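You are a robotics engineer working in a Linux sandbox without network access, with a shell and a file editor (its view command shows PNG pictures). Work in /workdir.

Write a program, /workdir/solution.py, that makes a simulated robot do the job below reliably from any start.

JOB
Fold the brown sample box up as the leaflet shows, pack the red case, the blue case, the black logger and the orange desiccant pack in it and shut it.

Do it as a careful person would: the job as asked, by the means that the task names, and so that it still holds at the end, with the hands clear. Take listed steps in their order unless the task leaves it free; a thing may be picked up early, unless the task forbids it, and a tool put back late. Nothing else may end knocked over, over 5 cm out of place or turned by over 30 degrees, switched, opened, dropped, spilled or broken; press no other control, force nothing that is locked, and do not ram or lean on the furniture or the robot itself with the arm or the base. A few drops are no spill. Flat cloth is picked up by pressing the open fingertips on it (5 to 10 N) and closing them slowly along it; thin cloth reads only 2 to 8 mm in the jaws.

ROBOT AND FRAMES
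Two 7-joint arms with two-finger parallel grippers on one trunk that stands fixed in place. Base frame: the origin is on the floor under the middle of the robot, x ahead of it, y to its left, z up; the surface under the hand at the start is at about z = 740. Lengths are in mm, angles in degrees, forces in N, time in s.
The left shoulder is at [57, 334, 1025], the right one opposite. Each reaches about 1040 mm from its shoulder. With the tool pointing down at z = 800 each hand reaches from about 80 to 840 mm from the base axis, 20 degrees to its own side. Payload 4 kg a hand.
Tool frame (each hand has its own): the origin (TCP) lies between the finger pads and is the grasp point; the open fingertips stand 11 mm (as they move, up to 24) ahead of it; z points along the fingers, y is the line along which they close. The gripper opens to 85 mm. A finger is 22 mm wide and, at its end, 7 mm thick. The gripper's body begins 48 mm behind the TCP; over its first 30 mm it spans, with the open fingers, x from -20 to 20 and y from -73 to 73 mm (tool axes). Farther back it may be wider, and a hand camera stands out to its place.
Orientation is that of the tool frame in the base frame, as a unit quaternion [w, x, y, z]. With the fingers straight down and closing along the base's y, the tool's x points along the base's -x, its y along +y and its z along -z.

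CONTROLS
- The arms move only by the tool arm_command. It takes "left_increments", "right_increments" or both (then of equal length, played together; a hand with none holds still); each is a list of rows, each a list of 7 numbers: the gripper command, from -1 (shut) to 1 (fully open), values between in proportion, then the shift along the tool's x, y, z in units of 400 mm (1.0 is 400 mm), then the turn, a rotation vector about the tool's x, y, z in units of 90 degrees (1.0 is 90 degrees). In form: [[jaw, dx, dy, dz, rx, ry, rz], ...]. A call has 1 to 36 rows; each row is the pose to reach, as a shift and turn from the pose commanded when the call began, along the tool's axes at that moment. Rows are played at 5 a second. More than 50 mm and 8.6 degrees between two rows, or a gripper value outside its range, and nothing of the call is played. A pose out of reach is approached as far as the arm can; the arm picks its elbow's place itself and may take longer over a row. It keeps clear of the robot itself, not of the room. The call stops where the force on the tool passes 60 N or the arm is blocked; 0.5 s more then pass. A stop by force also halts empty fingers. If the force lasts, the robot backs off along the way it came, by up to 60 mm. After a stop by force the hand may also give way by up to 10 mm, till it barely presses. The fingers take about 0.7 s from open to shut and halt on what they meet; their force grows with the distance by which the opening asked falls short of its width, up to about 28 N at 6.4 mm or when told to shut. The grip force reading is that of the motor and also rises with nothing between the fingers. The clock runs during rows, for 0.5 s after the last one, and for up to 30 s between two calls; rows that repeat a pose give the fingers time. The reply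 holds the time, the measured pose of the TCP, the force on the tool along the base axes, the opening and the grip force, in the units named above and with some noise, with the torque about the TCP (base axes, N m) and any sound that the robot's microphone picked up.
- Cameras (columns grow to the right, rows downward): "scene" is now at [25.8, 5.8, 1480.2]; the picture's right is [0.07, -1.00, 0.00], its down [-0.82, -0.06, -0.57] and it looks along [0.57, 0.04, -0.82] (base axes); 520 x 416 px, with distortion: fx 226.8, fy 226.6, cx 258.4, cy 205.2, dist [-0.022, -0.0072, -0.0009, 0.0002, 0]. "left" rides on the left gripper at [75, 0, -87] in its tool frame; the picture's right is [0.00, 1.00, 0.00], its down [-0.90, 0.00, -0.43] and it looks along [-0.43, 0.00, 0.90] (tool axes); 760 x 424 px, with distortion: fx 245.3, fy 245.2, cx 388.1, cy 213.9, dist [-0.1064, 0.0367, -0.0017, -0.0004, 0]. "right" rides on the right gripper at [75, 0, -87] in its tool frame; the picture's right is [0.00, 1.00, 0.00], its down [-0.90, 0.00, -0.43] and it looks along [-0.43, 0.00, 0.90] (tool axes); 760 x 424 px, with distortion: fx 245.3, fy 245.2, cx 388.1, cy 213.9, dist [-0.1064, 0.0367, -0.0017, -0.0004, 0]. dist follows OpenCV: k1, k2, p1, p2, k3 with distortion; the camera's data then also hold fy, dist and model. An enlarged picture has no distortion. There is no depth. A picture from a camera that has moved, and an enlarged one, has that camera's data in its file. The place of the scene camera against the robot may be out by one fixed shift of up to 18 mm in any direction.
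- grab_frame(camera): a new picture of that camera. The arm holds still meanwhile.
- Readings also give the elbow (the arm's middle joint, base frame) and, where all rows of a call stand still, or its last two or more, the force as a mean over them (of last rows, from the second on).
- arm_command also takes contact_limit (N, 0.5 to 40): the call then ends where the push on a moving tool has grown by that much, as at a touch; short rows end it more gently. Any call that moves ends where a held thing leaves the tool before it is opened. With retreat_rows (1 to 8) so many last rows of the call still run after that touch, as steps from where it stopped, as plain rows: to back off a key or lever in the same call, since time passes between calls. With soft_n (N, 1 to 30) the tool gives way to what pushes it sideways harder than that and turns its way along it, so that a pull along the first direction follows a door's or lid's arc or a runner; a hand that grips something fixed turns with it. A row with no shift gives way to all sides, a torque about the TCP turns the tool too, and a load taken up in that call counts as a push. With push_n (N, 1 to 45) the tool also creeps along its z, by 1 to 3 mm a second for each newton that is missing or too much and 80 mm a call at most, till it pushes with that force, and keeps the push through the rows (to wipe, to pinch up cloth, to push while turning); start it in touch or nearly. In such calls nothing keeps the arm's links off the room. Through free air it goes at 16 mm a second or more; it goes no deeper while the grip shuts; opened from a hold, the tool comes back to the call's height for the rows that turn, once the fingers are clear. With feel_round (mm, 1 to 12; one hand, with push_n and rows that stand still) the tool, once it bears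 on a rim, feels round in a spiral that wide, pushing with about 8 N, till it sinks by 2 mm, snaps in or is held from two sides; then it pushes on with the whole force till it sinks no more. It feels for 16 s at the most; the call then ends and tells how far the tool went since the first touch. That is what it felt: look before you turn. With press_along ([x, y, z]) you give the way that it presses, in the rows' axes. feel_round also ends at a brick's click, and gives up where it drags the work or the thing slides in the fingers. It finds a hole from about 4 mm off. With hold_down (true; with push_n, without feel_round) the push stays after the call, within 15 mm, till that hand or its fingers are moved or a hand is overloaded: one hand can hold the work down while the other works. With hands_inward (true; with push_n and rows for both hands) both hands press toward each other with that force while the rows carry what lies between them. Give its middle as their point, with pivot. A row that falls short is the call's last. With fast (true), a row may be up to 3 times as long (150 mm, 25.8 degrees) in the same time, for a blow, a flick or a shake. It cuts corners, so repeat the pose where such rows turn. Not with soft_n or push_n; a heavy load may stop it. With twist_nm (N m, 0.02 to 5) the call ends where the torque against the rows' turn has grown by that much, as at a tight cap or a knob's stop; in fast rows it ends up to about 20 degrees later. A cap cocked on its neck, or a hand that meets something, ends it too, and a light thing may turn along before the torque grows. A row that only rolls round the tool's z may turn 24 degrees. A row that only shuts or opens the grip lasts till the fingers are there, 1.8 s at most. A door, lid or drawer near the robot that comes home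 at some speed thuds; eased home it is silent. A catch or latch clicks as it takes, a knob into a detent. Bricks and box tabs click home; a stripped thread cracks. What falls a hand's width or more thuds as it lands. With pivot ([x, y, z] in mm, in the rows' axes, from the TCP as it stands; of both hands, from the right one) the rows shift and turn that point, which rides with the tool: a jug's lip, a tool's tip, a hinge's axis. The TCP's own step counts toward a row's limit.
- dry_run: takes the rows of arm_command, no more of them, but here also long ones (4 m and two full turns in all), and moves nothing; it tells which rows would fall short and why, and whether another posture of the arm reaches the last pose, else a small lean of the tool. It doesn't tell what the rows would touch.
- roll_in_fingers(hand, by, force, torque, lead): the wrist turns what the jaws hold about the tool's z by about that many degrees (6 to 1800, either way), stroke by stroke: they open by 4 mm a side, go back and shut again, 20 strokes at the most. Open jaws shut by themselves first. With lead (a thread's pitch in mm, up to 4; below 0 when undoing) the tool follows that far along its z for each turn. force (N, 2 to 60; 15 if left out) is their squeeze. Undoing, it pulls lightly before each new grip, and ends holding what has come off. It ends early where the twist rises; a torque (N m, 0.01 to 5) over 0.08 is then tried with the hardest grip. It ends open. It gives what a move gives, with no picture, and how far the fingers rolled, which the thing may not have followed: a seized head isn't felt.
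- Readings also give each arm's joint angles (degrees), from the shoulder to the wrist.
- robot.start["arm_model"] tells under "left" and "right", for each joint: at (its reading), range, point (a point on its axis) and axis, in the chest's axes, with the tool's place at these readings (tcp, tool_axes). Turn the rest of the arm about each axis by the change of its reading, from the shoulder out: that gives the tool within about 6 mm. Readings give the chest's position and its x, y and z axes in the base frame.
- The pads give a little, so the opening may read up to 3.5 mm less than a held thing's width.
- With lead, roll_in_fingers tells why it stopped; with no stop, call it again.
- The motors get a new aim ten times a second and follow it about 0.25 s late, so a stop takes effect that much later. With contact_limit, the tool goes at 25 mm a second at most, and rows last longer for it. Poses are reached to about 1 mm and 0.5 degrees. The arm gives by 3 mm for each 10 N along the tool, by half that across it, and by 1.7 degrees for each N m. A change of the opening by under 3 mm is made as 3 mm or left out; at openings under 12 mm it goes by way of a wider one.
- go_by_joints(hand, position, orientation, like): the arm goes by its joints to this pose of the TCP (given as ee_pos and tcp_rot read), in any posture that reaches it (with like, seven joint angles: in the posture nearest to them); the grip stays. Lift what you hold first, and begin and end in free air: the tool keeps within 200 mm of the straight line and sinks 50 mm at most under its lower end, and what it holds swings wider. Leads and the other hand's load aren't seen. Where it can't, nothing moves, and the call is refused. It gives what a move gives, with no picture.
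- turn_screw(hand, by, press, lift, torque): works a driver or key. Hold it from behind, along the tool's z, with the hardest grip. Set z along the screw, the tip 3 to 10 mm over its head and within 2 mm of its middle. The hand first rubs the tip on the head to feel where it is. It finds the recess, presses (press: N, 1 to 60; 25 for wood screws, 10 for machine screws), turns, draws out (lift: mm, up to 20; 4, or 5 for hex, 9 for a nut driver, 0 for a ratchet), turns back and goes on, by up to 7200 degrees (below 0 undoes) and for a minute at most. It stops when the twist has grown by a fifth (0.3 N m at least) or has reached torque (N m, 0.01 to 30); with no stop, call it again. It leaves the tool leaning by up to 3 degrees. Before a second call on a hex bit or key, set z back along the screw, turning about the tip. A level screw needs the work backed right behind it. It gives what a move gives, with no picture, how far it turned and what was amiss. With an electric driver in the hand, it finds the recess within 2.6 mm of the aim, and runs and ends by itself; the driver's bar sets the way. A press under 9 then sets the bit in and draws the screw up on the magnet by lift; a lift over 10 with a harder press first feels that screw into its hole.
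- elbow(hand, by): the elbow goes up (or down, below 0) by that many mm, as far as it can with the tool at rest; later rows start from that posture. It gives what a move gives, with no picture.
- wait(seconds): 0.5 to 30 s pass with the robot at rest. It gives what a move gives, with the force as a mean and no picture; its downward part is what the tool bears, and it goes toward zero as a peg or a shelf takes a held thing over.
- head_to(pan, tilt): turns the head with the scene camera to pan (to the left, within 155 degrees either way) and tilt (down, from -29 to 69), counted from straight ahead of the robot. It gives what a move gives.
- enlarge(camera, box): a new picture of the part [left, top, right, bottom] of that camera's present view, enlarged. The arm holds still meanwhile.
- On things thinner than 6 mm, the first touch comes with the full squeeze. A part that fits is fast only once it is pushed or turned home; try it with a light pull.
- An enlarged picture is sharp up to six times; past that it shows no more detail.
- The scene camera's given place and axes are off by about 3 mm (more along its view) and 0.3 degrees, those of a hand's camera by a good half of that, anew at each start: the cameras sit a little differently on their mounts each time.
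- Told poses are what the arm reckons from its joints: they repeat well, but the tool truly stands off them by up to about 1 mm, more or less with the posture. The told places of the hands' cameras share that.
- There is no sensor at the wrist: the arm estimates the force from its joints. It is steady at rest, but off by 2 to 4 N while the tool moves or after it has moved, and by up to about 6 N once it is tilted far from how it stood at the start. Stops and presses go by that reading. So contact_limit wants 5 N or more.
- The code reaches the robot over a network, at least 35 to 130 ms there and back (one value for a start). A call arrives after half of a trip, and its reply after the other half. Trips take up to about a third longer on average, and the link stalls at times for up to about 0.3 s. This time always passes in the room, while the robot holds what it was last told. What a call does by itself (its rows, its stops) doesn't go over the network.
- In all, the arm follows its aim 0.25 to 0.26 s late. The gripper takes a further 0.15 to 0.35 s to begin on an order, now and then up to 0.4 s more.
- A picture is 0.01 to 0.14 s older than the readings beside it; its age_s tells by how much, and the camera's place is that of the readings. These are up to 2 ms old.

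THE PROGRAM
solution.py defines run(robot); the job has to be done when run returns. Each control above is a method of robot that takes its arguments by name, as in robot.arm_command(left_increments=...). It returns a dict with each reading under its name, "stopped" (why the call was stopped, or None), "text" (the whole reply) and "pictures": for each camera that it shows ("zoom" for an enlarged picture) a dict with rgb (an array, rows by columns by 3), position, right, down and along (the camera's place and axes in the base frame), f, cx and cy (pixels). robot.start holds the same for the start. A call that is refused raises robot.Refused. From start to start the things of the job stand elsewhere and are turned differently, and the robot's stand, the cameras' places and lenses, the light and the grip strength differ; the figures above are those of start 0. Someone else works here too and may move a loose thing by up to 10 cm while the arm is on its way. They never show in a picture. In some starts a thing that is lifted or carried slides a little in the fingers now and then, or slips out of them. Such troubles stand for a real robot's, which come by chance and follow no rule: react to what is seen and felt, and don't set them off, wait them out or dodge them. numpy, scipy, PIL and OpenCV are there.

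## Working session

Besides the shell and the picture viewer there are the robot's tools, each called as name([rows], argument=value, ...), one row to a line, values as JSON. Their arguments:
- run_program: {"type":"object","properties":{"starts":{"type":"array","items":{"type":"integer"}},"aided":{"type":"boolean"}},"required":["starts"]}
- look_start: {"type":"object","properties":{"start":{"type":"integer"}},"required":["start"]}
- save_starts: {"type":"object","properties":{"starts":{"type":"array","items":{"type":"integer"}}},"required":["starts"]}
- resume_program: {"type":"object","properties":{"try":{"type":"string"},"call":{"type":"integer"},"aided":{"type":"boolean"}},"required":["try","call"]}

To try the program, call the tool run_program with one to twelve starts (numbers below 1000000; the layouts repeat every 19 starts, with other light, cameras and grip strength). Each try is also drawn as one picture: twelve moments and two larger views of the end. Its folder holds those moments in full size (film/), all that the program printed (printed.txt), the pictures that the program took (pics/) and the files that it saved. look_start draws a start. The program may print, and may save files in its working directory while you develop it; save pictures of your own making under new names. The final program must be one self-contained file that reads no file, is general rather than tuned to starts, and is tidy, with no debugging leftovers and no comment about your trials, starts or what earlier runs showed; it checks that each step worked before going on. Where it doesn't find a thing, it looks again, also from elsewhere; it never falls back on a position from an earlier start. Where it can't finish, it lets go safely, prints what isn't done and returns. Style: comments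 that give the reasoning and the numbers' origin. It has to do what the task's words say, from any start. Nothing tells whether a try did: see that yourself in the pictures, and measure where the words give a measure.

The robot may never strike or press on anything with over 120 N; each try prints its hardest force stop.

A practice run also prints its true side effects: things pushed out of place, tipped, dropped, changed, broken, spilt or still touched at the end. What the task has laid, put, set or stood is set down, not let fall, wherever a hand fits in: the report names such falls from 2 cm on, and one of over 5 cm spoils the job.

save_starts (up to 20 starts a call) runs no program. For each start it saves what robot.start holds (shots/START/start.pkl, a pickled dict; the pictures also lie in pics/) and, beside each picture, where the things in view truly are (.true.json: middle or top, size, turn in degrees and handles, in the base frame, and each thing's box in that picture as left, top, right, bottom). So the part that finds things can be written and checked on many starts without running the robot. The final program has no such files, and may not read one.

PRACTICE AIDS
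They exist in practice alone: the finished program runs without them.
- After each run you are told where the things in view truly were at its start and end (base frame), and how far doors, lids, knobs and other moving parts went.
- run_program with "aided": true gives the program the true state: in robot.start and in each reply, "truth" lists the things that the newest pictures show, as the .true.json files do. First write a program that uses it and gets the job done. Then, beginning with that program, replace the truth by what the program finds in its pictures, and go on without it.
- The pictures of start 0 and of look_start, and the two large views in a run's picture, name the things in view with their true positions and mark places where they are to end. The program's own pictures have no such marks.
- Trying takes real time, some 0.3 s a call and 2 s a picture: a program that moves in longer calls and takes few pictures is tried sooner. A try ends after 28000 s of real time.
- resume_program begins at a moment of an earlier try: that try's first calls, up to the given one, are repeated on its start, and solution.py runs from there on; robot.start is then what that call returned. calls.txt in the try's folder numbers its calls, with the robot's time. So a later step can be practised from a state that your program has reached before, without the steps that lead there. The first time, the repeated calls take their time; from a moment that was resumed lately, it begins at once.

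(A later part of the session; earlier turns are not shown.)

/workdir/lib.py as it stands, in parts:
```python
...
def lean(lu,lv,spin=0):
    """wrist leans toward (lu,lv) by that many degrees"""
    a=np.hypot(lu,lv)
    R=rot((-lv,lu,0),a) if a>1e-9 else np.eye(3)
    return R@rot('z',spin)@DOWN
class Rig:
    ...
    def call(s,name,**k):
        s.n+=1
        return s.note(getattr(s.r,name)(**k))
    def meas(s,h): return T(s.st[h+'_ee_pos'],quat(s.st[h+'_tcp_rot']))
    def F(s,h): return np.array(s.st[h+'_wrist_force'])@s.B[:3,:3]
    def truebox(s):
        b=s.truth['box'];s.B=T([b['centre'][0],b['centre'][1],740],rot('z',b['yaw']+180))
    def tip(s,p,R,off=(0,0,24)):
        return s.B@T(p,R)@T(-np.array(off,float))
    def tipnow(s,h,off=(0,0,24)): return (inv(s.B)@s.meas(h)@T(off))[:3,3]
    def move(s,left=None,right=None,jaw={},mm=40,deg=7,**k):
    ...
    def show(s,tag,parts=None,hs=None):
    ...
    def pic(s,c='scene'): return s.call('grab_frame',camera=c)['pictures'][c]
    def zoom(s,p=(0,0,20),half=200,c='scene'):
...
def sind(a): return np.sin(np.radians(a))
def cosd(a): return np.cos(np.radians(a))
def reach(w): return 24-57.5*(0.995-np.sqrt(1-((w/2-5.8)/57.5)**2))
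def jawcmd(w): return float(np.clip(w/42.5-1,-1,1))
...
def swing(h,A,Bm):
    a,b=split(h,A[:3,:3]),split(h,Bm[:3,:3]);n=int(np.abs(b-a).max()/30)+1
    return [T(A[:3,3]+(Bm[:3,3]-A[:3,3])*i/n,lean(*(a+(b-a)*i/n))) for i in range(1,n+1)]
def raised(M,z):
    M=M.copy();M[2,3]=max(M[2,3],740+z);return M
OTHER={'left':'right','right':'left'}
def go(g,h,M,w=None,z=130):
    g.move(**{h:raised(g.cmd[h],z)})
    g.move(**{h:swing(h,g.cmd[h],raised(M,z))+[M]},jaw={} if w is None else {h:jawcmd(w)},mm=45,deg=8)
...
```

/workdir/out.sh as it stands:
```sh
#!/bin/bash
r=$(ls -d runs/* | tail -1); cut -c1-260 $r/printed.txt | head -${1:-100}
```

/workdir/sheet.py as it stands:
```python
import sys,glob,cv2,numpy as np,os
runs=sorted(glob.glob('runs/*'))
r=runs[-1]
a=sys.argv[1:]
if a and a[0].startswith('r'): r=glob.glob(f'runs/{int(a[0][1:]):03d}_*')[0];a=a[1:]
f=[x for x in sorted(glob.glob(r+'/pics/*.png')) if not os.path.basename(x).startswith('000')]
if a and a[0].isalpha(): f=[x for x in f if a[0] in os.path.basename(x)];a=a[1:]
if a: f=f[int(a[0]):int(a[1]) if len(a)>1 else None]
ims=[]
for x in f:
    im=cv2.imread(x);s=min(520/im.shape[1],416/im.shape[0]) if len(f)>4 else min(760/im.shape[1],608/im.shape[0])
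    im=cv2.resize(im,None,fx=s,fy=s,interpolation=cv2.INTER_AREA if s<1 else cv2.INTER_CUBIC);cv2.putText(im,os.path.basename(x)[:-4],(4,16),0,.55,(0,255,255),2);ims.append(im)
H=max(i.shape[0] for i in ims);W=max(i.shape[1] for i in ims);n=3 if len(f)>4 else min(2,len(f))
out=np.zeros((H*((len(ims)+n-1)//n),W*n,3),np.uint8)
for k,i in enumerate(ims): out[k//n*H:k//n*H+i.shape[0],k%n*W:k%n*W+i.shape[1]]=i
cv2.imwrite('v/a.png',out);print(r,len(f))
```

resume_program(try="013_start18", call=19, aided=true)

```text
start 18: the program ran to its end; ended at 433 s after 33 calls; force stops 0; side effects: box is still touched; picture: runs/015_start18/film.png
truly, at the start (base frame, mm): brown sample box middle [479.0, -130.0, 741.0], turned 176.0 degrees; red case middle [416.0, 157.0, 755.0], turned -92.0 degrees; brown sample box inside top [479.0, -132.0, 743.0], turned 176.0 degrees; blue case middle [487.0, 151.0, 755.0], turned -99.0 degrees; black logger middle [559.0, 144.0, 754.0], turned -93.0 degrees; orange desiccant pack middle [631.0, 138.0, 755.0], turned -97.0 degrees; brown sample box back wall middle [471.0, -236.0, 741.0], turned to -0.0 degrees (shut 90.0, open 0.0); brown sample box left back ear middle [586.0, -244.0, 741.0], turned to 0.0 degrees (shut 90.0, open 0.0); goods board middle [523.0, 148.0, 743.0], turned -95.0 degrees; brown sample box left side middle [594.0, -139.0, 741.0], turned to 0.0 degrees (shut 90.0, open 0.0); brown sample box lid middle [463.0, -336.0, 741.0], turned to 0.0 degrees (shut 90.0, open 0.0); brown sample box right back ear middle [356.0, -226.0, 741.0], turned to 0.0 degrees (shut 90.0, open 0.0); manifold y valve middle [582.0, 429.0, 785.0], turned 90.0 degrees; brown sample box left lid wing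 middle [568.0, -347.0, 741.0], turned to 0.0 degrees (shut 90.0, open 0.0); brown sample box right side middle [363.0, -122.0, 741.0], turned to 0.0 degrees (shut 90.0, open 0.0); brown sample box front wall middle [487.0, -25.0, 741.0], turned to -0.0 degrees (shut 90.0, open 0.0)
truly, at the end (base frame, mm): brown sample box middle [488.0, -138.0, 741.0], turned 176.0 degrees; red case middle [416.0, 157.0, 755.0], turned -92.0 degrees; brown sample box inside top [488.0, -140.0, 743.0], turned 176.0 degrees; blue case middle [487.0, 151.0, 755.0], turned -99.0 degrees; black logger middle [559.0, 144.0, 754.0], turned -93.0 degrees; orange desiccant pack middle [631.0, 138.0, 755.0], turned -97.0 degrees; brown sample box right side middle [390.0, -131.0, 765.0], turned to 73.7 degrees (shut 90.0, open 0.0); brown sample box left side middle [604.0, -147.0, 742.0], turned to 0.2 degrees (shut 90.0, open 0.0); brown sample box front wall middle [496.0, -33.0, 742.0], turned to 0.0 degrees (shut 90.0, open 0.0); brown sample box back wall middle [481.0, -244.0, 741.0], turned to 0.1 degrees (shut 90.0, open 0.0); brown sample box right back ear middle [383.0, -236.0, 764.0], turned to 0.1 degrees (shut 90.0, open 0.0); brown sample box right front ear middle [398.0, -24.0, 765.0], turned to 0.0 degrees (shut 90.0, open 0.0); brown sample box wall top middle [498.0, -5.0, 742.0], turned to -0.0 degrees (shut 90.0, open 0.0); brown sample box left front ear middle [611.0, -39.0, 742.0], turned to 0.0 degrees (shut 90.0, open 0.0); brown sample box left back ear middle [596.0, -251.0, 742.0], turned to 0.2 degrees (shut 90.0, open 0.0); brown sample box inner wall middle [500.0, 22.0, 742.0], turned to -0.0 degrees (shut 90.0, open 0.0)
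truly, parts that move: brown sample box back wall turns from 90 (shut) to 0 (open) degrees: -0 at the start, -0 to 0.1 on the way, 0.1 at the end; brown sample box left back ear turns from 90 (shut) to 0 (open) degrees: 0 at the start, 0 to 0.2 on the way, 0.2 at the end; brown sample box left side turns from 90 (shut) to 0 (open) degrees: 0 at the start, 0 to 0.2 on the way, 0.2 at the end; brown sample box lid turns from 90 (shut) to 0 (open) degrees: 0 at the start, 0 to 0 on the way, 0 at the end; brown sample box right back ear turns from 90 (shut) to 0 (open) degrees: 0 at the start, 0 to 0.1 on the way, 0.1 at the end; brown sample box left lid wing turns from 90 (shut) to 0 (open) degrees: 0 at the start, 0 to 0 on the way, 0 at the end; brown sample box right side turns from 90 (shut) to 0 (open) degrees: 0 at the start, 0 to 124.5 on the way, 73.7 at the end; brown sample box front wall turns from 90 (shut) to 0 (open) degrees: -0 at the start, -0 to -0 on the way, 0 at the end
1 peak124 0: R[-75.3  -0.4  35. ] e[-0.8 -0.3  1.4] F[-2.   0.6  3.1] | rbe=0 rfe=0 rs=123
2 rest: R[-157.4   -0.7   41.4] e[-0.5 -0.7  0.6] F[-0.   1.5  0.3] | rbe=0 rfe=0 rs=62
3 10s: R[-157.2   -0.6   41.5] e[-0.3 -0.6  0.7] F[0.1 1.6 0.3] | rbe=0 rfe=0 rs=62
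4 peak124 0: R[-75.6  -0.1  35.2] e[-1.1 -0.1  1.6] F[-1.   0.1  3.8] | rbe=0 rfe=0 rs=123
5 rest: R[-157.3   -0.2   41.6] e[-0.3 -0.2  0.8] F[-0.3 -0.8  0.7] | rbe=0 rfe=0 rs=66
6 10s: R[-157.1   -0.2   41.5] e[-0.1 -0.1  0.7] F[-0.4 -0.7  0.7] | rbe=0 rfe=0 rs=66
7 peak124 5: R[-75.   -0.1  34.9] e[-0.5 -0.1  1.3] F[-2.2  1.7  4.4] | rbe=0 rfe=0 rs=124
9 rest: R[-157.8   -0.9   41.4] e[-0.9 -0.8  0.6] F[ 1.4 -0.1  0.1] | rbe=0 rfe=0 rs=72
10 10s: R[-157.3   -0.7   41.3] e[-0.4 -0.7  0.5] F[ 1.4 -0.2  0.1] | rbe=0 rfe=0 rs=72
11 peak124 15: R[-75.5  -0.4  34.7] e[-1.  -0.4  1.1] F[-2.2  2.9  2.1] | rbe=0 rfe=0 rs=124
13 rest: R[-157.2   -0.5   41.7] e[-0.3 -0.5  0.9] F[ 1.2 -0.6  0.5] | rbe=0 rfe=0 rs=73
14 10s: R[-157.    -0.4   41.5] e[-0.1 -0.3  0.7] F[ 1.2 -0.5  0.4] | rbe=0 rfe=0 rs=73
15 peak124 30: R[-75.2  -0.2  34.8] e[-0.7 -0.1  1.3] F[-4.5 -0.4  2.8] | rbe=0 rfe=0 rs=124
17 rest: R[-157.6   -0.3   41.5] e[-0.7 -0.3  0.7] F[ 0.7 -0.1  2.3] | rbe=0 rfe=0 rs=73
18 10s: R[-157.6   -0.2   41.4] e[-0.6 -0.2  0.6] F[ 0.6 -0.1  2.3] | rbe=0 rfe=0 rs=73
19 peak124 60: R[-75.1  -0.3  34.5] e[-0.6 -0.3  0.9] F[-2.4  0.9  3.2] | rbe=0 rfe=0 rs=124
22 rest: R[-157.8   -0.7   41.1] e[-0.9 -0.6  0.3] F[ 1.8 -0.9  1.6] | rbe=0 rfe=0 rs=74
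23 10s: R[-157.6   -0.7   40.9] e[-0.7 -0.7  0.1] F[ 1.8 -0.7  1.6] | rbe=0 rfe=0 rs=74
24 peak124 120: R[-75.   -0.4  34.3] e[-0.5 -0.4  0.7] F[-2.   3.   4.9] | rbe=0 rfe=0 rs=124
29 rest: R[-157.2   -0.2   41.2] e[-0.2 -0.2  0.4] F[ 2.1  0.5 -1.2] | rbe=0 rfe=0 rs=74
30 10s: R[-156.8   -0.3   41. ] e[ 0.1 -0.2  0.2] F[ 2.   0.6 -1.1] | rbe=0 rfe=0 rs=74
31 peak124 0: R[-75.2  -0.5  34.6] e[-0.7 -0.4  1. ] F[-2.8  0.   2. ] | rbe=0 rfe=0 rs=123
32 rest: R[-157.2   -0.6   41.6] e[-0.3 -0.6  0.8] F[2.3 2.1 0. ] | rbe=0 rfe=0 rs=74
33 10s: R[-157.1   -0.5   41.5] e[-0.2 -0.5  0.7] F[ 2.3  2.2 -0.1] | rbe=0 rfe=0 rs=74
```

```bash
cd /workdir && python3 - <<'EOF'
s=open('lib.py').read()
s=s[:s.index('def go(g,h,M')]
s+='''def up(g,h,z=130):
    g.move(**{h:raised(raised(g.cmd[h],g.meas(h)[2,3]-740+5),z)})
    if np.linalg.norm(g.meas(h)[:3,3]-g.cmd[h][:3,3])>3:
        g.cmd[h]=g.meas(h)
def go(g,h,M,w=None,z=130):
    up(g,h,z)
    g.move(**{h:swing(h,g.cmd[h],raised(M,z))+[M]},jaw={} if w is None else {h:jawcmd(w)},mm=45,deg=8)
def park(g,h,z=130,v=260):
    s=1 if h=='left' else -1
    up(g,h,z)
    N=raised(g.cmd[h],220);N[:3,3]=(g.B@[0,s*v,220,1])[:3]
    g.move(**{h:[N]})
def hold(g,h,u,v,R,w=85,F=38):
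    off=(0,0,reach(w))
    go(g,h,g.tip((u,v,15),R,off),w)
    f0=g.F(h)[2];z=-4
    for i in range(4):
        g.move(**{h:g.tip((u,v,z),R,off)},mm=6)
        f=g.F(h)[2]-f0;depth=g.meas(h)[2,3]-g.cmd[h][2,3]
        if f>F-3:break
        z-=min(16,(F-f)*depth/max(f,3))
    g.show('hold',[]);g.truebox()
def edge_off(g,R,d,w=0):
    """outer tip edge of the finger that faces direction d (box axes)"""
    return (0,(7+w/2)*np.sign(R[:,1]@d),reach(w) if w else 24)
'''
open('lib.py','w').write(s)
EOF
cat > steps.py <<'EOF'
class Fold:
    """finger poses in the plane across a hinge: x outward from the hinge, z up, t along it"""
    def __init__(s,g,h,o,out,spin,name):
        s.g,s.h,s.spin,s.name=g,h,spin,name;s.o=np.r_[o,0.];s.out=np.r_[out,0.]
    def Q(s,x,z,l=0,t=0,lt=0,w=0):
        al=np.array([abs(s.out[1]),abs(s.out[0]),0])
        R=lean(*(s.out*l+al*lt)[:2],s.spin)
        return s.g.tip(s.o+s.out*x+al*t+[0,0,z],R,edge_off(s.g,R,-s.out,w))
    def mv(s,p,**k): return s.g.move(**{s.h:p},**k)
    def S(s,t): s.g.show(t,s.name,[s.h])
    def lift(s,L,N,top=90):
        g=s.g
        go(g,s.h,s.Q(L+9,12),0);g.truebox()
        s.mv(s.Q(L+7,-.5),mm=6)
        f0=g.F(s.h)@s.out;i=8
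        for k in range(3):
            s.mv(s.Q(L-i,-1),mm=3);f=g.F(s.h)@s.out-f0
            if f>N-1.5:break
            i+=min(12,(N-f)*.9)
        s.S(f'push i={i:.0f}')
        def P(a): return s.Q(L*cosd(a)-np.interp(a,[25,65],[i,5]),-1+(L-7)*sind(a),np.interp(a,[35,80],[0,10]))
        s.mv([P(a) for a in range(5,36,5)],mm=3);s.S('a35')
        s.mv([P(a) for a in np.linspace(35,top,12)[1:]],mm=6);s.S('top')
        g.truebox()
    def over(s,L,peak,t=0,lt=0):
        r=L-7
        P=lambda th:s.Q(r*cosd(th)-.0*sind(th),1.5+r*sind(th),10,t*min(1,(th-85)/15),lt*min(1,(th-85)/15))
        s.mv([P(a) for a in np.linspace(95,peak,10)],mm=6);s.S('peak')
        s.g.call('wait',seconds=8)
        s.mv([P(a) for a in np.linspace(peak,100,5)]+[s.Q(25,r+3,10,t,lt),s.Q(30,L+20,10,t,lt)],mm=8);s.S('rest')
def sides(g):
    park(g,'right')
    hold(g,'left',0,15,lean(0,20,270))
    for su,n in ((-1,'rs'),(1,'ls')):
        f=Fold(g,'right',(su*91.5,10),(su,0),-270,[n,n[0]+'be'])
        f.lift(48.5,18);f.over(48.5,124,-45,-10)
def ear(g,h,su,sv,peak=138,z=9):
    spin={'left':270,'right':-270}[h];r=44 if sv>0 else 40
    name=('l' if su>0 else 'r')+('f' if sv>0 else 'b')+'e'
    def P(a,gap=0,z=z):
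        d=np.array([-su*sind(a),sv*cosd(a),0]);n=np.array([su*cosd(a),sv*sind(a),0])
        half=7*abs(n[0])+10*abs(n[1])
        return g.tip(np.array([su*93,sv*78.3,z])+d*r+n*(1.5+half+gap),lean(*(n[:2]*15),spin))
    g.truebox()
    go(g,h,P(0,20),0)
    nm=[name,name[0]+'s']
    g.move(**{h:[P(a) for a in np.linspace(0,45,4)]},mm=6);g.show('ear45',nm,[h])
    g.move(**{h:[P(a) for a in np.linspace(45,90,4)]},mm=6);g.show('ear90',nm,[h])
    g.move(**{h:[P(a) for a in np.linspace(90,peak,5)]},mm=6);g.show('peak',nm,[h])
    g.call('wait',seconds=8)
    g.move(**{h:[P(a) for a in np.linspace(peak,70,5)]+[P(70,5,75)]},mm=8);g.show('rest',nm,[h])
def back_ears(g):
    ear(g,'right',1,-1);ear(g,'right',-1,-1)
def front_ears(g):
    park(g,'left');g.truebox()
    hold(g,'right',0,-35,lean(0,-22,-270),F=32)
    ear(g,'left',1,1);ear(g,'left',-1,1)
def front(g):
    f=Fold(g,'left',(0,81.5),(0,1),180,['fw','wt','iw','rs','ls','rfe','lfe'])
    f.lift(101.8,12)
    g.zoom((0,60,30),170)
    f.mv([f.Q(45,88,10)],mm=10);f.S('off')
    w=46
    f.mv([f.Q(75,80,10,w=w)],jaw={'left':jawcmd(w)},mm=10);f.S('open')
    f.mv([f.Q(30,88,10,w=w),f.Q(0,94,10,w=w)],mm=6);f.S('up')
    r=46
    for th in (120,150,180):
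        f.mv([f.Q(r*cosd(a),50+r*sind(a)+1,(180-a)/9,w=w) for a in np.linspace(th-25,th,6)],mm=5);f.S(f'th{th}')
    g.zoom((0,60,30),170)
    for w,z in ((46,35),(36,35),(36,24),(24,24),(24,15)):
        f.mv(g.tip((0,85-w/2,z),lean(0,0,180),(0,0,reach(w))),jaw={'left':jawcmd(w)},mm=3);f.S(f'w{w} z{z}')
    g.zoom((0,60,30),170)
    f.mv([g.tip((0,78,15),lean(0,0,180))]*5,jaw={'left':-1},mm=3);f.S(f'shut {g.st["left_opening"]}')
    f.mv([g.tip((0,78,15),lean(0,0,180))]*3,jaw={'left':jawcmd(30)},mm=3);f.S('open')
    up(g,'left');f.S('up')
    g.zoom((0,60,30),170)
EOF
cat > exp.py <<'EOF'
def run(robot):
    g=Rig(robot);g.truebox()
    g.call('head_to',pan=-18,tilt=58);g.pic()
    for step in (sides,back_ears,front_ears,front):
        print('=====',step.__name__,g.n);step(g);g.zoom((0,0,20),220)
EOF
echo 'cat lib.py steps.py exp.py > solution.py' > mk.sh; sh mk.sh
```

```text
(no output)
```

run_program(starts=[18], aided=true)

```text
start 18: the program ran to its end; ended at 239 s after 96 calls; force stops 0; side effects: box is still touched; picture: runs/016_start18/film.png
truly, at the start (base frame, mm): brown sample box middle [479.0, -130.0, 741.0], turned 176.0 degrees; red case middle [416.0, 157.0, 755.0], turned -92.0 degrees; brown sample box inside top [479.0, -132.0, 743.0], turned 176.0 degrees; blue case middle [487.0, 151.0, 755.0], turned -99.0 degrees; black logger middle [559.0, 144.0, 754.0], turned -93.0 degrees; orange desiccant pack middle [631.0, 138.0, 755.0], turned -97.0 degrees; brown sample box back wall middle [471.0, -236.0, 741.0], turned to -0.0 degrees (shut 90.0, open 0.0); brown sample box left back ear middle [586.0, -244.0, 741.0], turned to 0.0 degrees (shut 90.0, open 0.0); goods board middle [523.0, 148.0,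 743.0], turned -95.0 degrees; brown sample box left side middle [594.0, -139.0, 741.0], turned to 0.0 degrees (shut 90.0, open 0.0); brown sample box lid middle [463.0, -336.0, 741.0], turned to 0.0 degrees (shut 90.0, open 0.0); brown sample box right back ear middle [356.0, -226.0, 741.0], turned to 0.0 degrees (shut 90.0, open 0.0); manifold y valve middle [582.0, 429.0, 785.0], turned 90.0 degrees; brown sample box left lid wing middle [568.0, -347.0, 741.0], turned to 0.0 degrees (shut 90.0, open 0.0); brown sample box right side middle [363.0, -122.0, 741.0], turned to 0.0 degrees (shut 90.0, open 0.0); brown sample box front wall middle [487.0, -25.0, 741.0], turned to -0.0 degrees (shut 90.0, open 0.0)
truly, at the end (base frame, mm): brown sample box middle [486.0, -131.0, 741.0], turned 176.0 degrees; red case middle [416.0, 157.0, 755.0], turned -92.0 degrees; brown sample box inside top [486.0, -133.0, 743.0], turned 176.0 degrees; blue case middle [487.0, 151.0, 755.0], turned -99.0 degrees; black logger middle [559.0, 144.0, 754.0], turned -93.0 degrees; orange desiccant pack middle [631.0, 138.0, 755.0], turned -97.0 degrees; brown sample box back wall middle [478.0, -237.0, 741.0], turned to 0.2 degrees (shut 90.0, open 0.0); brown sample box left side middle [601.0, -139.0, 748.0], turned to 14.6 degrees (shut 90.0, open 0.0); brown sample box right side middle [371.0, -123.0, 742.0], turned to 0.2 degrees (shut 90.0, open 0.0); brown sample box front wall middle [494.0, -26.0, 742.0], turned to 0.1 degrees (shut 90.0, open 0.0); brown sample box left back ear middle [593.0, -244.0, 747.0], turned to -0.8 degrees (shut 90.0, open 0.0); brown sample box right back ear middle [363.0, -228.0, 742.0], turned to 0.2 degrees (shut 90.0, open 0.0); brown sample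 box wall top middle [496.0, 2.0, 742.0], turned to 4.0 degrees (shut 90.0, open 0.0); brown sample box inner wall middle [498.0, 29.0, 743.0], turned to -1.5 degrees (shut 90.0, open 0.0); brown sample box lid middle [471.0, -337.0, 742.0], turned to -0.2 degrees (shut 90.0, open 0.0); brown sample box left front ear middle [608.0, -32.0, 748.0], turned to 0.0 degrees (shut 90.0, open 0.0)
truly, parts that move: brown sample box back wall turns from 90 (shut) to 0 (open) degrees: -0 at the start, -0 to 0.2 on the way, 0.2 at the end; brown sample box left back ear turns from 90 (shut) to 0 (open) degrees: 0 at the start, -0.9 to 0.1 on the way, -0.8 at the end; brown sample box left side turns from 90 (shut) to 0 (open) degrees: 0 at the start, 0 to 36.2 on the way, 14.6 at the end; brown sample box lid turns from 90 (shut) to 0 (open) degrees: 0 at the start, -0.2 to 0 on the way, -0.2 at the end; brown sample box right back ear turns from 90 (shut) to 0 (open) degrees: 0 at the start, 0 to 0.2 on the way, 0.2 at the end; brown sample box left lid wing turns from 90 (shut) to 0 (open) degrees: 0 at the start, 0 to 0 on the way, 0 at the end; brown sample box right side turns from 90 (shut) to 0 (open) degrees: 0 at the start, 0 to 0.2 on the way, 0.2 at the end; brown sample box front wall turns from 90 (shut) to 0 (open) degrees: -0 at the start, -0 to 0.1 on the way, 0.1 at the end
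at its end (1 is at the shoulder); short by 9.0 mm and 1.0 degrees)']
58 ear45: L[ 71.  119.3   9.1] e[-0.4  0.1  0.1] F[-0.5 -1.4 -1.1] | lfe=0 ls=14
59 ear90: L[48.8 90.5  9.4] e[-0.   0.5  0.4] F[ 1.3 -2.6 -1. ] | lfe=0 ls=14
60 peak: L[53.9 55.1  8. ] e[ 0.3  0.5 -1. ] F[-1.  -2.1 -1.1] | lfe=0 ls=14
62 rest: L[ 57.3 110.7  74.8] e[-0.5  0.1 -0.2] F[ 0.3 -3.2  0.7] | lfe=0 ls=14
65 ear45: L[-72.2 119.5   9.3] e[-0.7  0.4  0.3] F[-1.3 -0.9  1.1] | rfe=0 rs=0
66 ear90: L[-49.5  91.1   8.5] e[-0.4  1.1 -0.5] F[ 0.3 -1.7  1.3] | rfe=0 rs=0
67 peak: L[-54.5  55.8   8. ] e[-0.8  1.2 -1. ] F[ 0.3 -1.1  0.5] | rfe=0 rs=0
69 rest: L[-58.3 110.3  75.8] e[-0.3 -0.4  0.8] F[-0.6 -1.9  1.3] | rfe=0 rs=0
===== front 70
75 push i=12: L[ -0.5 187.6   0.2] e[-0.4  8.8  1.2] F[-0.4  9.9  6.2] | fw=-0 iw=-0 lfe=0 ls=15 rs=0 wt=-0
76 a35: L[ -0.1 161.9  53.7] e[0.  0.1 0.3] F[-1.5 -1.1  0.4] | fw=0 iw=-2 lfe=0 ls=15 rs=0 wt=4
77 top: L[-0.6 83.8 91.9] e[-0.5  0.2 -0.6] F[ 0.3 -2.1  1.1] | fw=0 iw=-2 lfe=0 ls=15 rfe=0 rs=0 wt=4
79 off: L[ -0.3 133.6  87.1] e[-0.2  0.1  0.4] F[-0.5 -3.5  1.3] | fw=0 iw=-2 lfe=0 ls=15 rfe=0 rs=0 wt=4
80 open: L[ -0.7 186.   73. ] e[-0.7  0.2  0.6] F[ 0.6 -2.2  0.8] | fw=0 iw=-2 lfe=0 ls=15 rs=0 wt=4
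81 up: L[  0.2 110.6  86.6] e[ 0.2 -0.2  0.2] F[-0.9 -3.7 -0.9] | fw=0 iw=-2 lfe=0 ls=15 rfe=0 rs=0 wt=4
82 th120: L[-0.1 88.7 84.2] e[-0.1  0.6 -0.9] F[ 0.2 -2.7  0.3] | fw=0 iw=-2 lfe=0 ls=15 rfe=0 rs=0 wt=4
83 th150: L[-0.5 71.4 69.6] e[-0.4 -0.2 -0.3] F[-0.  -2.2  1.4] | fw=0 iw=-2 lfe=0 ls=15 rfe=0 rs=0 wt=4
84 th180: L[-0.3 65.7 48.2] e[-0.2  0.  -0.5] F[ 0.9 -1.8  0.4] | fw=0 iw=-2 lfe=0 ls=15 rfe=0 rs=0 wt=4
86 w46 z35: L[-0.2 63.  32.4] e[-0.1  0.8 -0.3] F[-0.  -1.1  1.1] | fw=0 iw=-2 lfe=0 ls=15 rfe=0 rs=0 wt=4
87 w36 z35: L[-0.6 66.9 33.9] e[-0.5 -0.3 -0.1] F[ 1.1 -1.5  1.9] | fw=0 iw=-2 lfe=0 ls=15 rfe=0 rs=0 wt=4
88 w36 z24: L[-0.8 68.  22.8] e[-0.6  0.8 -0.2] F[ 1.3 -0.2  1.8] | fw=0 iw=-2 lfe=0 ls=15 rfe=0 rs=0 wt=4
89 w24 z24: L[-0.9 73.4 23.8] e[-0.7  0.2 -0.2] F[-0.5 -1.5  0.2] | fw=0 iw=-2 lfe=0 ls=15 rfe=0 rs=0 wt=4
90 w24 z15: L[-0.7 73.5 14.2] e[-0.5  0.3 -0.8] F[-1.1 -2.1  1.5] | fw=0 iw=-2 lfe=0 ls=15 rfe=0 rs=0 wt=4
92 shut 0.0: L[-0.7 78.1 14.9] e[-0.6 -0.1 -0.1] F[-0.3 -2.4  0.8] | fw=0 iw=-2 lfe=0 ls=15 rfe=0 rs=0 wt=4
93 open: L[-0.8 78.2 14. ] e[-0.7  0.  -1. ] F[ 0.6 -2.   0.8] | fw=0 iw=-2 lfe=0 ls=15 rfe=0 rs=0 wt=4
94 up: L[ -0.6  78.6 105.7] e[-0.5  0.5 -0.3] F[-0.5 -1.1  0.4] | fw=0 iw=-2 lfe=0 ls=15 rs=0 wt=4
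```

```bash
cd /workdir && ./out.sh 24
```

```text
===== sides 2
9 hold: L[ 0.4  9.7 -6.3] e[ 0.4 -0.8 25.8] F[-12.    7.   40.5] R[  -0.9 -259.3  196. ] e[-0.9  0.7  0. ] F[ 2.  -0.3  0.9] |  box[479.0, -131.0, 741.0]176.0 t0
16 push i=19: R[-139.7    8.4   -0.3] e[-9.9 -1.5  0.7] F[-17.   -0.8   7.6] | rbe=0 rs=0
17 a35: R[-122.3    9.5   22.5] e[ 0.3 -0.4 -0.3] F[ 0.5  0.2 -2.5] | rbe=0 rs=0
18 top: R[-93.3  10.1  38.9] e[ 0.1  0.1 -0.4] F[-0.5  0.4  2.1] | rbe=0 rs=0
19 peak: R[-74.9 -34.9  34.7] e[0.3 0.  0. ] F[-0.8  0.6  1.3] | rbe=0 rs=0
21 rest: R[-128.3  -34.9   66.9] e[ 0.   0.  -0.4] F[ 2.1  0.4 -1.3] | rbe=0 rs=0
26 push i=18: R[141.2   9.1   4. ] e[11.7 -1.   5. ] F[17.   1.6  1.4] | lbe=0 ls=5
27 a35: R[132.1   8.9  27.6] e[ 8.3 -1.1  4.8] F[12.3 -0.3  2.9] | lbe=0 ls=36
28 top: R[93.4 10.6 40.3] e[-0.1  0.5  1. ] F[ 0.5  0.1 -0.5] | lbe=0 ls=19
29 peak: R[ 75.2 -35.1  35.3] e[-0.  -0.   0.6] F[-0.1  1.6 -0.2] | lbe=0 ls=19
31 rest: R[128.7 -34.8  68.1] e[0.2 0.1 0.8] F[-0.9 -1.5 -1.3] | lbe=0 ls=19
===== back_ears 33
36 ear45: R[  74.7 -115.7    8.7] e[ 0.4  0.6 -0.3] F[-1.4  1.6  0.8] | lbe=-1 ls=14
37 ear90: R[ 53.2 -89.5   8.2] e[ 0.1  0.3 -0.8] F[-2.3 -0.3  3.3] | lbe=-1 ls=14
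38 peak: R[ 56.9 -56.9   9.1] e[0.6 0.6 0.1] F[0.1 0.1 2.5] | lbe=-1 ls=14
40 rest: R[  62.5 -108.9   74.9] e[ 0.8  0.3 -0.1] F[ 0.5  0.7 -1.7] | lbe=-1 ls=14
43 ear45: R[ -73.3 -116.6    8.2] e[ 0.9 -0.4 -0.8] F[ 0.7 -0.6  0.8] | rbe=0 rs=0
44 ear90: R[-53.4 -89.6   8.1] e[-0.4  0.2 -0.9] F[-1.8  0.  -0.7] | rbe=0 rs=0
45 peak: R[-56.  -57.    7.9] e[ 0.2  0.6 -1.1] F[ 2.2 -1.8 -0.1] | rbe=0 rs=0
47 rest: R[ -61.4 -109.1   74.9] e[ 0.2  0.1 -0.1] F[ 2.6 -0.5 -0.2] | rbe=0 rs=0
===== front_ears 48
   ! 49 ['stopped in row 3 (left hand): the held thing left the tool; the commanded pose is now the measured one']
55 hold: L[  6.  249.1 197.8] e[-0.8  0.1  0.4] F[-0.3 -2.   0.2] R[  0.8 -30.1  -6.5] e[ 0.8  0.2 12.3] F[-4.3 -4.4 30.4] |  box[485.0, -132.0, 741.0]176.0 t0
```

```bash
cd /workdir && cat > exp.py <<'EOF'
def run(robot):
    g=Rig(robot);g.truebox();h='right';L=48.5;out=np.array([-1.,0,0]);o=np.array([-91.5,10,0])
    first=True
    for face,w,l,N in (('outer',0,0,20),('outer',0,-5,20),('outer',0,5,20),('outer',0,10,20),('pad',40,6,12),('pad',40,6,20),('pad',20,12,20),('pad',20,20,20),('pad',60,4,20),('pad',40,6,26)):
        R=lean(-l,0,-270);s=np.sign(R[:,1]@out)
        off=(0,-7*s,24) if face=='outer' else (0,s*w/2,reach(w))
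        Q=lambda x,z:g.tip(o+out*x+[0,0,z],R,off)
        if first: go(g,h,Q(L+9,12),w);first=False
        else: g.move(right=[Q(L+9,14)]*4,jaw={h:jawcmd(w)},mm=10)
        g.truebox()
        now=lambda:g.tipnow(h,off)
        f0=g.F(h)
        g.move(right=Q(L+7,-2),mm=4);z0=now()[2];fz=g.F(h)[2]-f0[2]
        i=8
        for k in range(4):
            g.move(right=Q(L-i,-2),mm=3);f=(g.F(h)-f0)@out
            if f>N-1.5:break
            i+=min(12,(N-f)*.9)
        g.truebox();p=now()
        s_=f'{face} w{w} l{l}: z0={z0:.1f} fz={fz:.0f} i={i:.0f} N={f:.0f} x={p[0]:.1f} z={p[2]:.1f} a={g.truth["right side"]["now"]} op={g.st["right_opening"]} |'
        for z in (4,9,13):
            g.move(right=Q(L-i-z*z/100,z),mm=3);a=g.truth['right side']['now'];p=now()
            s_+=f' a={a:.1f} slip={p[2]-L*sind(a):.1f} N={(g.F(h)-f0)@out:.0f} |'
        print(s_)
        g.move(right=[Q(L+9,14)],mm=5)
EOF
sh mk.sh
```

```text
(no output)
```

resume_program(try="016_start18", call=9, aided=true)

```text
start 18: the program ran to its end; ended at 147 s after 88 calls; force stops 0; side effects: box is still touched; picture: runs/017_start18/film.png
truly, at the start (base frame, mm): brown sample box middle [479.0, -130.0, 741.0], turned 176.0 degrees; red case middle [416.0, 157.0, 755.0], turned -92.0 degrees; brown sample box inside top [479.0, -132.0, 743.0], turned 176.0 degrees; blue case middle [487.0, 151.0, 755.0], turned -99.0 degrees; black logger middle [559.0, 144.0, 754.0], turned -93.0 degrees; orange desiccant pack middle [631.0, 138.0, 755.0], turned -97.0 degrees; brown sample box back wall middle [471.0, -236.0, 741.0], turned to -0.0 degrees (shut 90.0, open 0.0); brown sample box left back ear middle [586.0, -244.0, 741.0], turned to 0.0 degrees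 (shut 90.0, open 0.0); goods board middle [523.0, 148.0, 743.0], turned -95.0 degrees; brown sample box left side middle [594.0, -139.0, 741.0], turned to 0.0 degrees (shut 90.0, open 0.0); brown sample box lid middle [463.0, -336.0, 741.0], turned to 0.0 degrees (shut 90.0, open 0.0); brown sample box right back ear middle [356.0, -226.0, 741.0], turned to 0.0 degrees (shut 90.0, open 0.0); manifold y valve middle [582.0, 429.0, 785.0], turned 90.0 degrees; brown sample box left lid wing middle [568.0, -347.0, 741.0], turned to 0.0 degrees (shut 90.0, open 0.0); brown sample box right side middle [363.0, -122.0, 741.0], turned to 0.0 degrees (shut 90.0, open 0.0); brown sample box front wall middle [487.0, -25.0, 741.0], turned to -0.0 degrees (shut 90.0, open 0.0)
truly, at the end (base frame, mm): brown sample box middle [520.0, -135.0, 741.0], turned 179.0 degrees; red case middle [416.0, 157.0, 755.0], turned -92.0 degrees; brown sample box inside top [520.0, -136.0, 743.0], turned 179.0 degrees; blue case middle [487.0, 151.0, 755.0], turned -99.0 degrees; black logger middle [559.0, 144.0, 754.0], turned -93.0 degrees; orange desiccant pack middle [631.0, 138.0, 755.0], turned -97.0 degrees; brown sample box right side middle [405.0, -132.0, 742.0], turned to 0.0 degrees (shut 90.0, open 0.0); brown sample box front wall middle [523.0, -29.0, 742.0], turned to 0.1 degrees (shut 90.0, open 0.0); brown sample box right front ear middle [407.0, -25.0, 742.0], turned to 0.2 degrees (shut 90.0, open 0.0); brown sample box wall top middle [523.0, -1.0, 742.0], turned to -0.0 degrees (shut 90.0, open 0.0); brown sample box right back ear middle [403.0, -237.0, 742.0], turned to 0.4 degrees (shut 90.0, open 0.0); brown sample box back wall middle [518.0, -240.0, 741.0],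 turned to 0.0 degrees (shut 90.0, open 0.0); brown sample box left side middle [636.0, -137.0, 742.0], turned to 0.4 degrees (shut 90.0, open 0.0); brown sample box inner wall middle [524.0, 25.0, 742.0], turned to -0.0 degrees (shut 90.0, open 0.0); brown sample box left front ear middle [638.0, -30.0, 742.0], turned to 0.3 degrees (shut 90.0, open 0.0); brown sample box left back ear middle [633.0, -242.0, 742.0], turned to 0.4 degrees (shut 90.0, open 0.0)
truly, parts that move: brown sample box back wall turns from 90 (shut) to 0 (open) degrees: -0 at the start, -0 to 0.1 on the way, 0 at the end; brown sample box left back ear turns from 90 (shut) to 0 (open) degrees: 0 at the start, 0 to 0.4 on the way, 0.4 at the end; brown sample box left side turns from 90 (shut) to 0 (open) degrees: 0 at the start, 0 to 0.4 on the way, 0.4 at the end; brown sample box lid turns from 90 (shut) to 0 (open) degrees: 0 at the start, 0 to 0 on the way, 0 at the end; brown sample box right back ear turns from 90 (shut) to 0 (open) degrees: 0 at the start, 0 to 0.4 on the way, 0.4 at the end; brown sample box left lid wing turns from 90 (shut) to 0 (open) degrees: 0 at the start, 0 to 0 on the way, 0 at the end; brown sample box right side turns from 90 (shut) to 0 (open) degrees: 0 at the start, -0.1 to 12.9 on the way, 0 at the end; brown sample box front wall turns from 90 (shut) to 0 (open) degrees: -0 at the start, -0 to 0.3 on the way, 0.1 at the end
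outer w0 l0: z0=-0.6 fz=7 i=19 N=19 x=-137.0 z=-0.5 a=0.0 op=0.0 | a=1.2 slip=-0.4 N=13 | a=7.8 slip=-0.5 N=12 | a=12.3 slip=-0.7 N=13 |
outer w0 l-5: z0=-0.6 fz=6 i=15 N=21 x=-137.2 z=-0.7 a=0.0 op=0.0 | a=1.3 slip=-1.0 N=18 | a=7.8 slip=-1.0 N=16 | a=12.9 slip=-1.2 N=17 |
outer w0 l5: z0=0.5 fz=9 i=47 N=12 x=-104.5 z=3.0 a=-0.0 op=0.0 | a=0.0 slip=3.6 N=6 | a=0.0 slip=6.2 N=5 | a=0.0 slip=12.3 N=1 |
outer w0 l10: z0=1.4 fz=13 i=48 N=10 x=-105.1 z=3.6 a=-0.0 op=0.0 | a=0.0 slip=4.3 N=5 | a=0.0 slip=7.8 N=1 | a=0.0 slip=12.1 N=-1 |
pad w40 l6: z0=0.2 fz=9 i=8 N=14 x=-138.9 z=-0.1 a=0.0 op=40.9 | a=1.3 slip=0.1 N=11 | a=7.0 slip=-0.1 N=11 | a=11.6 slip=-0.3 N=11 |
pad w40 l6: z0=0.1 fz=8 i=14 N=20 x=-138.1 z=-0.2 a=0.0 op=42.0 | a=0.9 slip=-0.0 N=17 | a=7.6 slip=-0.2 N=15 | a=11.9 slip=-0.1 N=16 |
pad w20 l12: z0=0.3 fz=10 i=15 N=21 x=-136.8 z=0.7 a=-0.0 op=23.2 | a=0.3 slip=0.7 N=16 | a=6.9 slip=0.5 N=17 | a=10.9 slip=0.8 N=17 |
pad w20 l20: z0=1.0 fz=10 i=12 N=21 x=-137.5 z=1.5 a=0.0 op=22.4 | a=0.9 slip=1.5 N=19 | a=6.6 slip=1.4 N=17 | a=11.2 slip=1.5 N=19 |
pad w60 l4: z0=0.0 fz=8 i=15 N=21 x=-137.8 z=-0.7 a=0.0 op=62.3 | a=1.2 slip=-0.6 N=18 | a=7.1 slip=-0.6 N=16 | a=12.2 slip=-1.0 N=16 |
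   ! 84 ['stopped in row 1 (right hand): the held thing left the tool; the commanded pose is now the measured one']
pad w40 l6: z0=-0.0 fz=9 i=24 N=25 x=-137.8 z=-0.5 a=-0.0 op=43.5 | a=-0.0 slip=3.1 N=5 | a=0.0 slip=7.1 N=4 | a=0.0 slip=11.7 N=3 |
```

```bash
cd /workdir && python3 - <<'EOF'
s=open('steps.py').read()
a=s.index('    def lift(s');b=s.index('    def over(s')
s=s[:a]+'''    def crack(s,L,N,x0=0,mid=36,top=55):
        g=s.g;w=22;l=14
        R=lean(*(s.out*l)[:2],s.spin);off=(0,np.sign(R[:,1]@s.out)*w/2,reach(w))
        Q=lambda x,z:g.tip(s.o+s.out*(x+x0)+[0,0,z],R,off)
        def now():
            p=g.tipnow(s.h,off)-s.o;return p@s.out-x0,p[2]
        go(g,s.h,Q(L+8,12),w)
        f0=g.F(s.h)@s.out
        s.mv(Q(L+7,-2),mm=6);i=8
        for k in range(4):
            s.mv(Q(L-i,-2),mm=3);f=g.F(s.h)@s.out-f0
            if f>N-1.5:break
            i+=min(12,(N-f)*.8)
        e,z0=now();d=e-(L-i);s.S(f'push i={i:.0f} d={d:.1f} e={e:.1f} z={z0:.1f}')
        rho=L-d-1.5
        P=lambda a:Q(e-L+rho*cosd(a),-1+rho*sind(a))
        for a0,a1 in ((0,mid),(mid,top)):
            s.mv([P(a) for a in np.linspace(a0,a1,6)[1:]],mm=4)
            x,z=now();x-=e-L;s.S(f'psi{a1} r={np.hypot(x,z):.1f} a={np.degrees(np.arctan2(z,x)):.0f}')
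        g.call('wait',seconds=5)
        s.mv([Q(e-L+x+6,z+6),Q(L+14,z+12)],mm=6);s.S('rest')
        g.truebox()
    def lift(s,L,a0=20):
        s.mv([s.Q(L+14,L,10)]*3,jaw={s.h:-1},mm=10)
        def P(a): return s.Q(L*cosd(a)-4,max(3,L*sind(a)-7),10)
        s.mv([s.Q(L+8,max(3,L*sind(a0)-7),10)]+[P(a) for a in np.linspace(a0,90,12)],mm=6);s.S('top')
'''+s[b:]
s=s.replace("f.lift(48.5,18);f.over","f.crack(48.5,20);f.lift(48.5);f.over")
s=s.replace("    f.lift(101.8,12)\n","    f.crack(50.3,20,51.5,40,62);g.zoom((0,60,30),170)\n    f.lift(101.8,8)\n")
open('steps.py','w').write(s)
EOF
cat > exp.py <<'EOF'
def run(robot):
    g=Rig(robot);g.truebox()
    g.call('head_to',pan=-18,tilt=58);g.pic()
    for step in (sides,back_ears,front_ears):
        print('=====',step.__name__,g.n);step(g);g.zoom((0,0,20),220)
    print(g.n)
EOF
sh mk.sh
```

```text
(no output)
```

run_program(starts=[18], aided=true)

```text
start 18: the program ran to its end; ended at 222 s after 81 calls; force stops 0; side effects: box is still touched; picture: runs/018_start18/film.png
truly, at the start (base frame, mm): brown sample box middle [479.0, -130.0, 741.0], turned 176.0 degrees; red case middle [416.0, 157.0, 755.0], turned -92.0 degrees; brown sample box inside top [479.0, -132.0, 743.0], turned 176.0 degrees; blue case middle [487.0, 151.0, 755.0], turned -99.0 degrees; black logger middle [559.0, 144.0, 754.0], turned -93.0 degrees; orange desiccant pack middle [631.0, 138.0, 755.0], turned -97.0 degrees; brown sample box back wall middle [471.0, -236.0, 741.0], turned to -0.0 degrees (shut 90.0, open 0.0); brown sample box left back ear middle [586.0, -244.0, 741.0], turned to 0.0 degrees (shut 90.0, open 0.0); goods board middle [523.0, 148.0, 743.0], turned -95.0 degrees;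 brown sample box left side middle [594.0, -139.0, 741.0], turned to 0.0 degrees (shut 90.0, open 0.0); brown sample box lid middle [463.0, -336.0, 741.0], turned to 0.0 degrees (shut 90.0, open 0.0); brown sample box right back ear middle [356.0, -226.0, 741.0], turned to 0.0 degrees (shut 90.0, open 0.0); manifold y valve middle [582.0, 429.0, 785.0], turned 90.0 degrees; brown sample box left lid wing middle [568.0, -347.0, 741.0], turned to 0.0 degrees (shut 90.0, open 0.0); brown sample box right side middle [363.0, -122.0, 741.0], turned to 0.0 degrees (shut 90.0, open 0.0); brown sample box front wall middle [487.0, -25.0, 741.0], turned to -0.0 degrees (shut 90.0, open 0.0)
truly, at the end (base frame, mm): brown sample box middle [491.0, -128.0, 741.0], turned -178.0 degrees; red case middle [416.0, 157.0, 755.0], turned -92.0 degrees; brown sample box inside top [491.0, -129.0, 743.0], turned -178.0 degrees; blue case middle [487.0, 151.0, 755.0], turned -99.0 degrees; black logger middle [559.0, 144.0, 754.0], turned -93.0 degrees; orange desiccant pack middle [631.0, 138.0, 755.0], turned -97.0 degrees; brown sample box back wall middle [496.0, -233.0, 741.0], turned to 0.2 degrees (shut 90.0, open 0.0); brown sample box left back ear middle [575.0, -208.0, 775.0], turned to 78.2 degrees (shut 90.0, open 0.0); brown sample box right front ear middle [373.0, -25.0, 751.0], turned to -1.4 degrees (shut 90.0, open 0.0); brown sample box left side middle [594.0, -123.0, 762.0], turned to 60.1 degrees (shut 90.0, open 0.0); brown sample box front wall middle [486.0, -22.0, 741.0], turned to -0.0 degrees (shut 90.0, open 0.0); brown sample box wall top middle [485.0, 5.0, 742.0], turned to 1.1 degrees (shut 90.0, open 0.0); brown sample box right side middle [378.0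, -133.0, 752.0], turned to 25.9 degrees (shut 90.0, open 0.0); brown sample box inner wall middle [484.0, 32.0, 742.0], turned to -0.0 degrees (shut 90.0, open 0.0); brown sample box right back ear middle [382.0, -238.0, 752.0], turned to -0.5 degrees (shut 90.0, open 0.0); brown sample box left front ear middle [566.0, -42.0, 777.0], turned to 81.3 degrees (shut 90.0, open 0.0)
truly, parts that move: brown sample box back wall turns from 90 (shut) to 0 (open) degrees: -0 at the start, -0 to 0.2 on the way, 0.2 at the end; brown sample box left back ear turns from 90 (shut) to 0 (open) degrees: 0 at the start, 0 to 133.2 on the way, 78.2 at the end; brown sample box left side turns from 90 (shut) to 0 (open) degrees: 0 at the start, 0 to 119.7 on the way, 60.1 at the end; brown sample box lid turns from 90 (shut) to 0 (open) degrees: 0 at the start, -0.2 to 0 on the way, -0.2 at the end; brown sample box right back ear turns from 90 (shut) to 0 (open) degrees: 0 at the start, -1.6 to 0.1 on the way, -0.5 at the end; brown sample box left lid wing turns from 90 (shut) to 0 (open) degrees: 0 at the start, 0 to 0 on the way, 0 at the end; brown sample box right side turns from 90 (shut) to 0 (open) degrees: 0 at the start, 0 to 99.1 on the way, 25.9 at the end; brown sample box front wall turns from 90 (shut) to 0 (open) degrees: -0 at the start, -0 to 0.2 on the way, -0 at the end
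 F[ 2.2 -0.9 -0.7] | rbe=0 rs=15
23 top: R[-95.3   9.6  42.1] e[-1.  -0.3  1.8] F[-3.1 -1.8  7.3] | rbe=0 rs=95
24 peak: R[-89.3 -31.8  42.8] e[-13.7   3.2   8.2] F[-26.5   4.2  30.4] | rbe=0 rs=99
26 rest: R[-128.2  -35.2   66.5] e[ 0.2 -0.3 -0.8] F[-0.5  0.4 -0.6] | rbe=0 rs=58
33 push i=24 d=10.3 e=35.0 z=1.1: R[115.8   8.1   3.6] e[ 9.6 -1.9  3. ] F[17.8 -1.9 -0.6] | lbe=0 ls=0
34 psi36 r=47.3 a=32: R[107.3   7.4  27.6] e[ 9.6 -2.6  4.4] F[16.1  0.3  3. ] | lbe=0 ls=31
35 psi55 r=47.9 a=49: R[98.6  7.4 38.5] e[ 9.5 -2.6  6.9] F[13.1 -1.2  5.7] | lbe=0 ls=48
37 rest: R[142.4  10.4  50.5] e[-0.9  0.4 -0.4] F[ 0.9 -0.   1.5] | lbe=0 ls=24
39 top: R[96.5  9.3 39.5] e[ 2.  -0.7 -0.8] F[ 4.3 -0.3  0.7] | lbe=0 ls=98
40 peak: R[ 77.4 -33.9  37.4] e[2.1 1.  2.7] F[3.1 0.6 5.7] | lbe=0 ls=119
42 rest: R[128.5 -34.9  67. ] e[ 0.1  0.  -0.3] F[-0.1 -1.2 -1.4] | lbe=0 ls=70
===== back_ears 44
47 ear45: R[  74.8 -115.8    9.4] e[0.4 0.4 0.4] F[ 1.2 -0.  -1. ] | lbe=45 ls=75
48 ear90: R[ 53.3 -90.    9.2] e[ 0.3 -0.1  0.2] F[-0.8 -0.5  0.7] | lbe=88 ls=69
49 peak: R[ 56.2 -57.4   8.5] e[-0.2  0.1 -0.5] F[-0.3 -1.7 -0.6] | lbe=133 ls=62
51 rest: R[  62.  -108.7   74.4] e[ 0.3  0.4 -0.6] F[ 1.5 -0.  -0.7] | lbe=78 ls=61
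54 ear45: R[ -74.  -116.5    8.5] e[ 0.2 -0.3 -0.5] F[ 0.7 -0.4  1.5] | rbe=-2 rs=26
55 ear90: R[-53.  -89.2   8.7] e[ 0.   0.5 -0.3] F[ 0.1 -0.3  0. ] | rbe=-2 rs=26
56 peak: R[-56.1 -57.7   8.4] e[ 0.1 -0.2 -0.6] F[-1.2  1.2  0.6] | rbe=-2 rs=26
58 rest: R[ -61.1 -109.3   75. ] e[ 0.5 -0.2  0. ] F[ 1.  -1.  -2.1] | rbe=-2 rs=26
===== front_ears 59
   ! 60 ['stopped in row 3 (left hand): the held thing left the tool; the commanded pose is now the measured one']
66 hold: L[ 11.2 245.3 197.3] e[-0.1 -0.9 -0.2] F[ 0.3 -2.   1.3] R[  0.3 -29.3  -6.2] e[ 0.4  0.8 15.3] F[-6.4 -1.8 32.1] |  box[492.0, -129.0, 741.0]-179.0 t0
69 ear45: L[ 83.2 120.7  39.4] e[11.4  2.2 30.4] F[ 2.4  6.  42.6] | lfe=14 ls=92
70 ear90: L[48.4 89.9  8.6] e[-0.5  0.1 -0.4] F[-0.8 -0.3 -0.8] | lfe=92 ls=70
71 peak: L[53.7 54.5  9.3] e[0.1 0.  0.3] F[-1.8 -1.4  0.4] | lfe=138 ls=60
73 rest: L[ 57.9 110.9  75.2] e[0.  0.3 0.2] F[-0.2 -1.6  0.5] | lfe=81 ls=60
76 ear45: L[-71.7 119.    8.5] e[-0.3 -0.  -0.5] F[ 0.3 -1.1  1.7] | rfe=-1 rs=26
77 ear90: L[-48.9  90.4   8.7] e[-0.   0.6 -0.3] F[ 1.2 -1.2  0.6] | rfe=-1 rs=26
78 peak: L[-53.7  55.2   8.4] e[-0.1  0.5 -0.6] F[-0.1 -1.6 -0.3] | rfe=-1 rs=26
80 rest: L[-58.  111.1  75.2] e[-0.1  0.5  0.2] F[ 0.8 -0.7  0.4] | rfe=-1 rs=26
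81
```

```bash
cd /workdir && ./out.sh 9; python3 sheet.py zoom
```

```text
===== sides 2
9 hold: L[ 0.6  9.8 -6.2] e[ 0.7 -0.7 21.4] F[-10.4   4.9  36.3] R[  -0.7 -259.2  196.2] e[-0.7  0.8  0.2] F[ 0.6 -0.6  0.5] |  box[479.0, -131.0, 741.0]176.0 t0
17 push i=23 d=11.7 e=37.0 z=0.9: R[-117.8    9.2    3.4] e[-9.1 -0.8  2.8] F[-17.5   0.4  15.3] | rbe=0 rs=-0
18 psi36 r=41.0 a=24: R[-106.8    7.7   19.2] e[-8.4 -2.1 -3.2] F[-12.9  -0.2  -0.3] | rbe=0 rs=19
19 psi55 r=41.2 a=41: R[-100.2    7.6   29.8] e[-10.   -2.1  -0.7] F[-16.6  -1.9   4.7] | rbe=0 rs=33
21 rest: R[-142.5   10.1   41.3] e[ 0.8  0.1 -0.7] F[ 2.2 -0.9 -0.7] | rbe=0 rs=15
23 top: R[-95.3   9.6  42.1] e[-1.  -0.3  1.8] F[-3.1 -1.8  7.3] | rbe=0 rs=95
24 peak: R[-89.3 -31.8  42.8] e[-13.7   3.2   8.2] F[-26.5   4.2  30.4] | rbe=0 rs=99
26 rest: R[-128.2  -35.2   66.5] e[ 0.2 -0.3 -0.8] F[-0.5  0.4 -0.6] | rbe=0 rs=58
runs/018_start18 3
```

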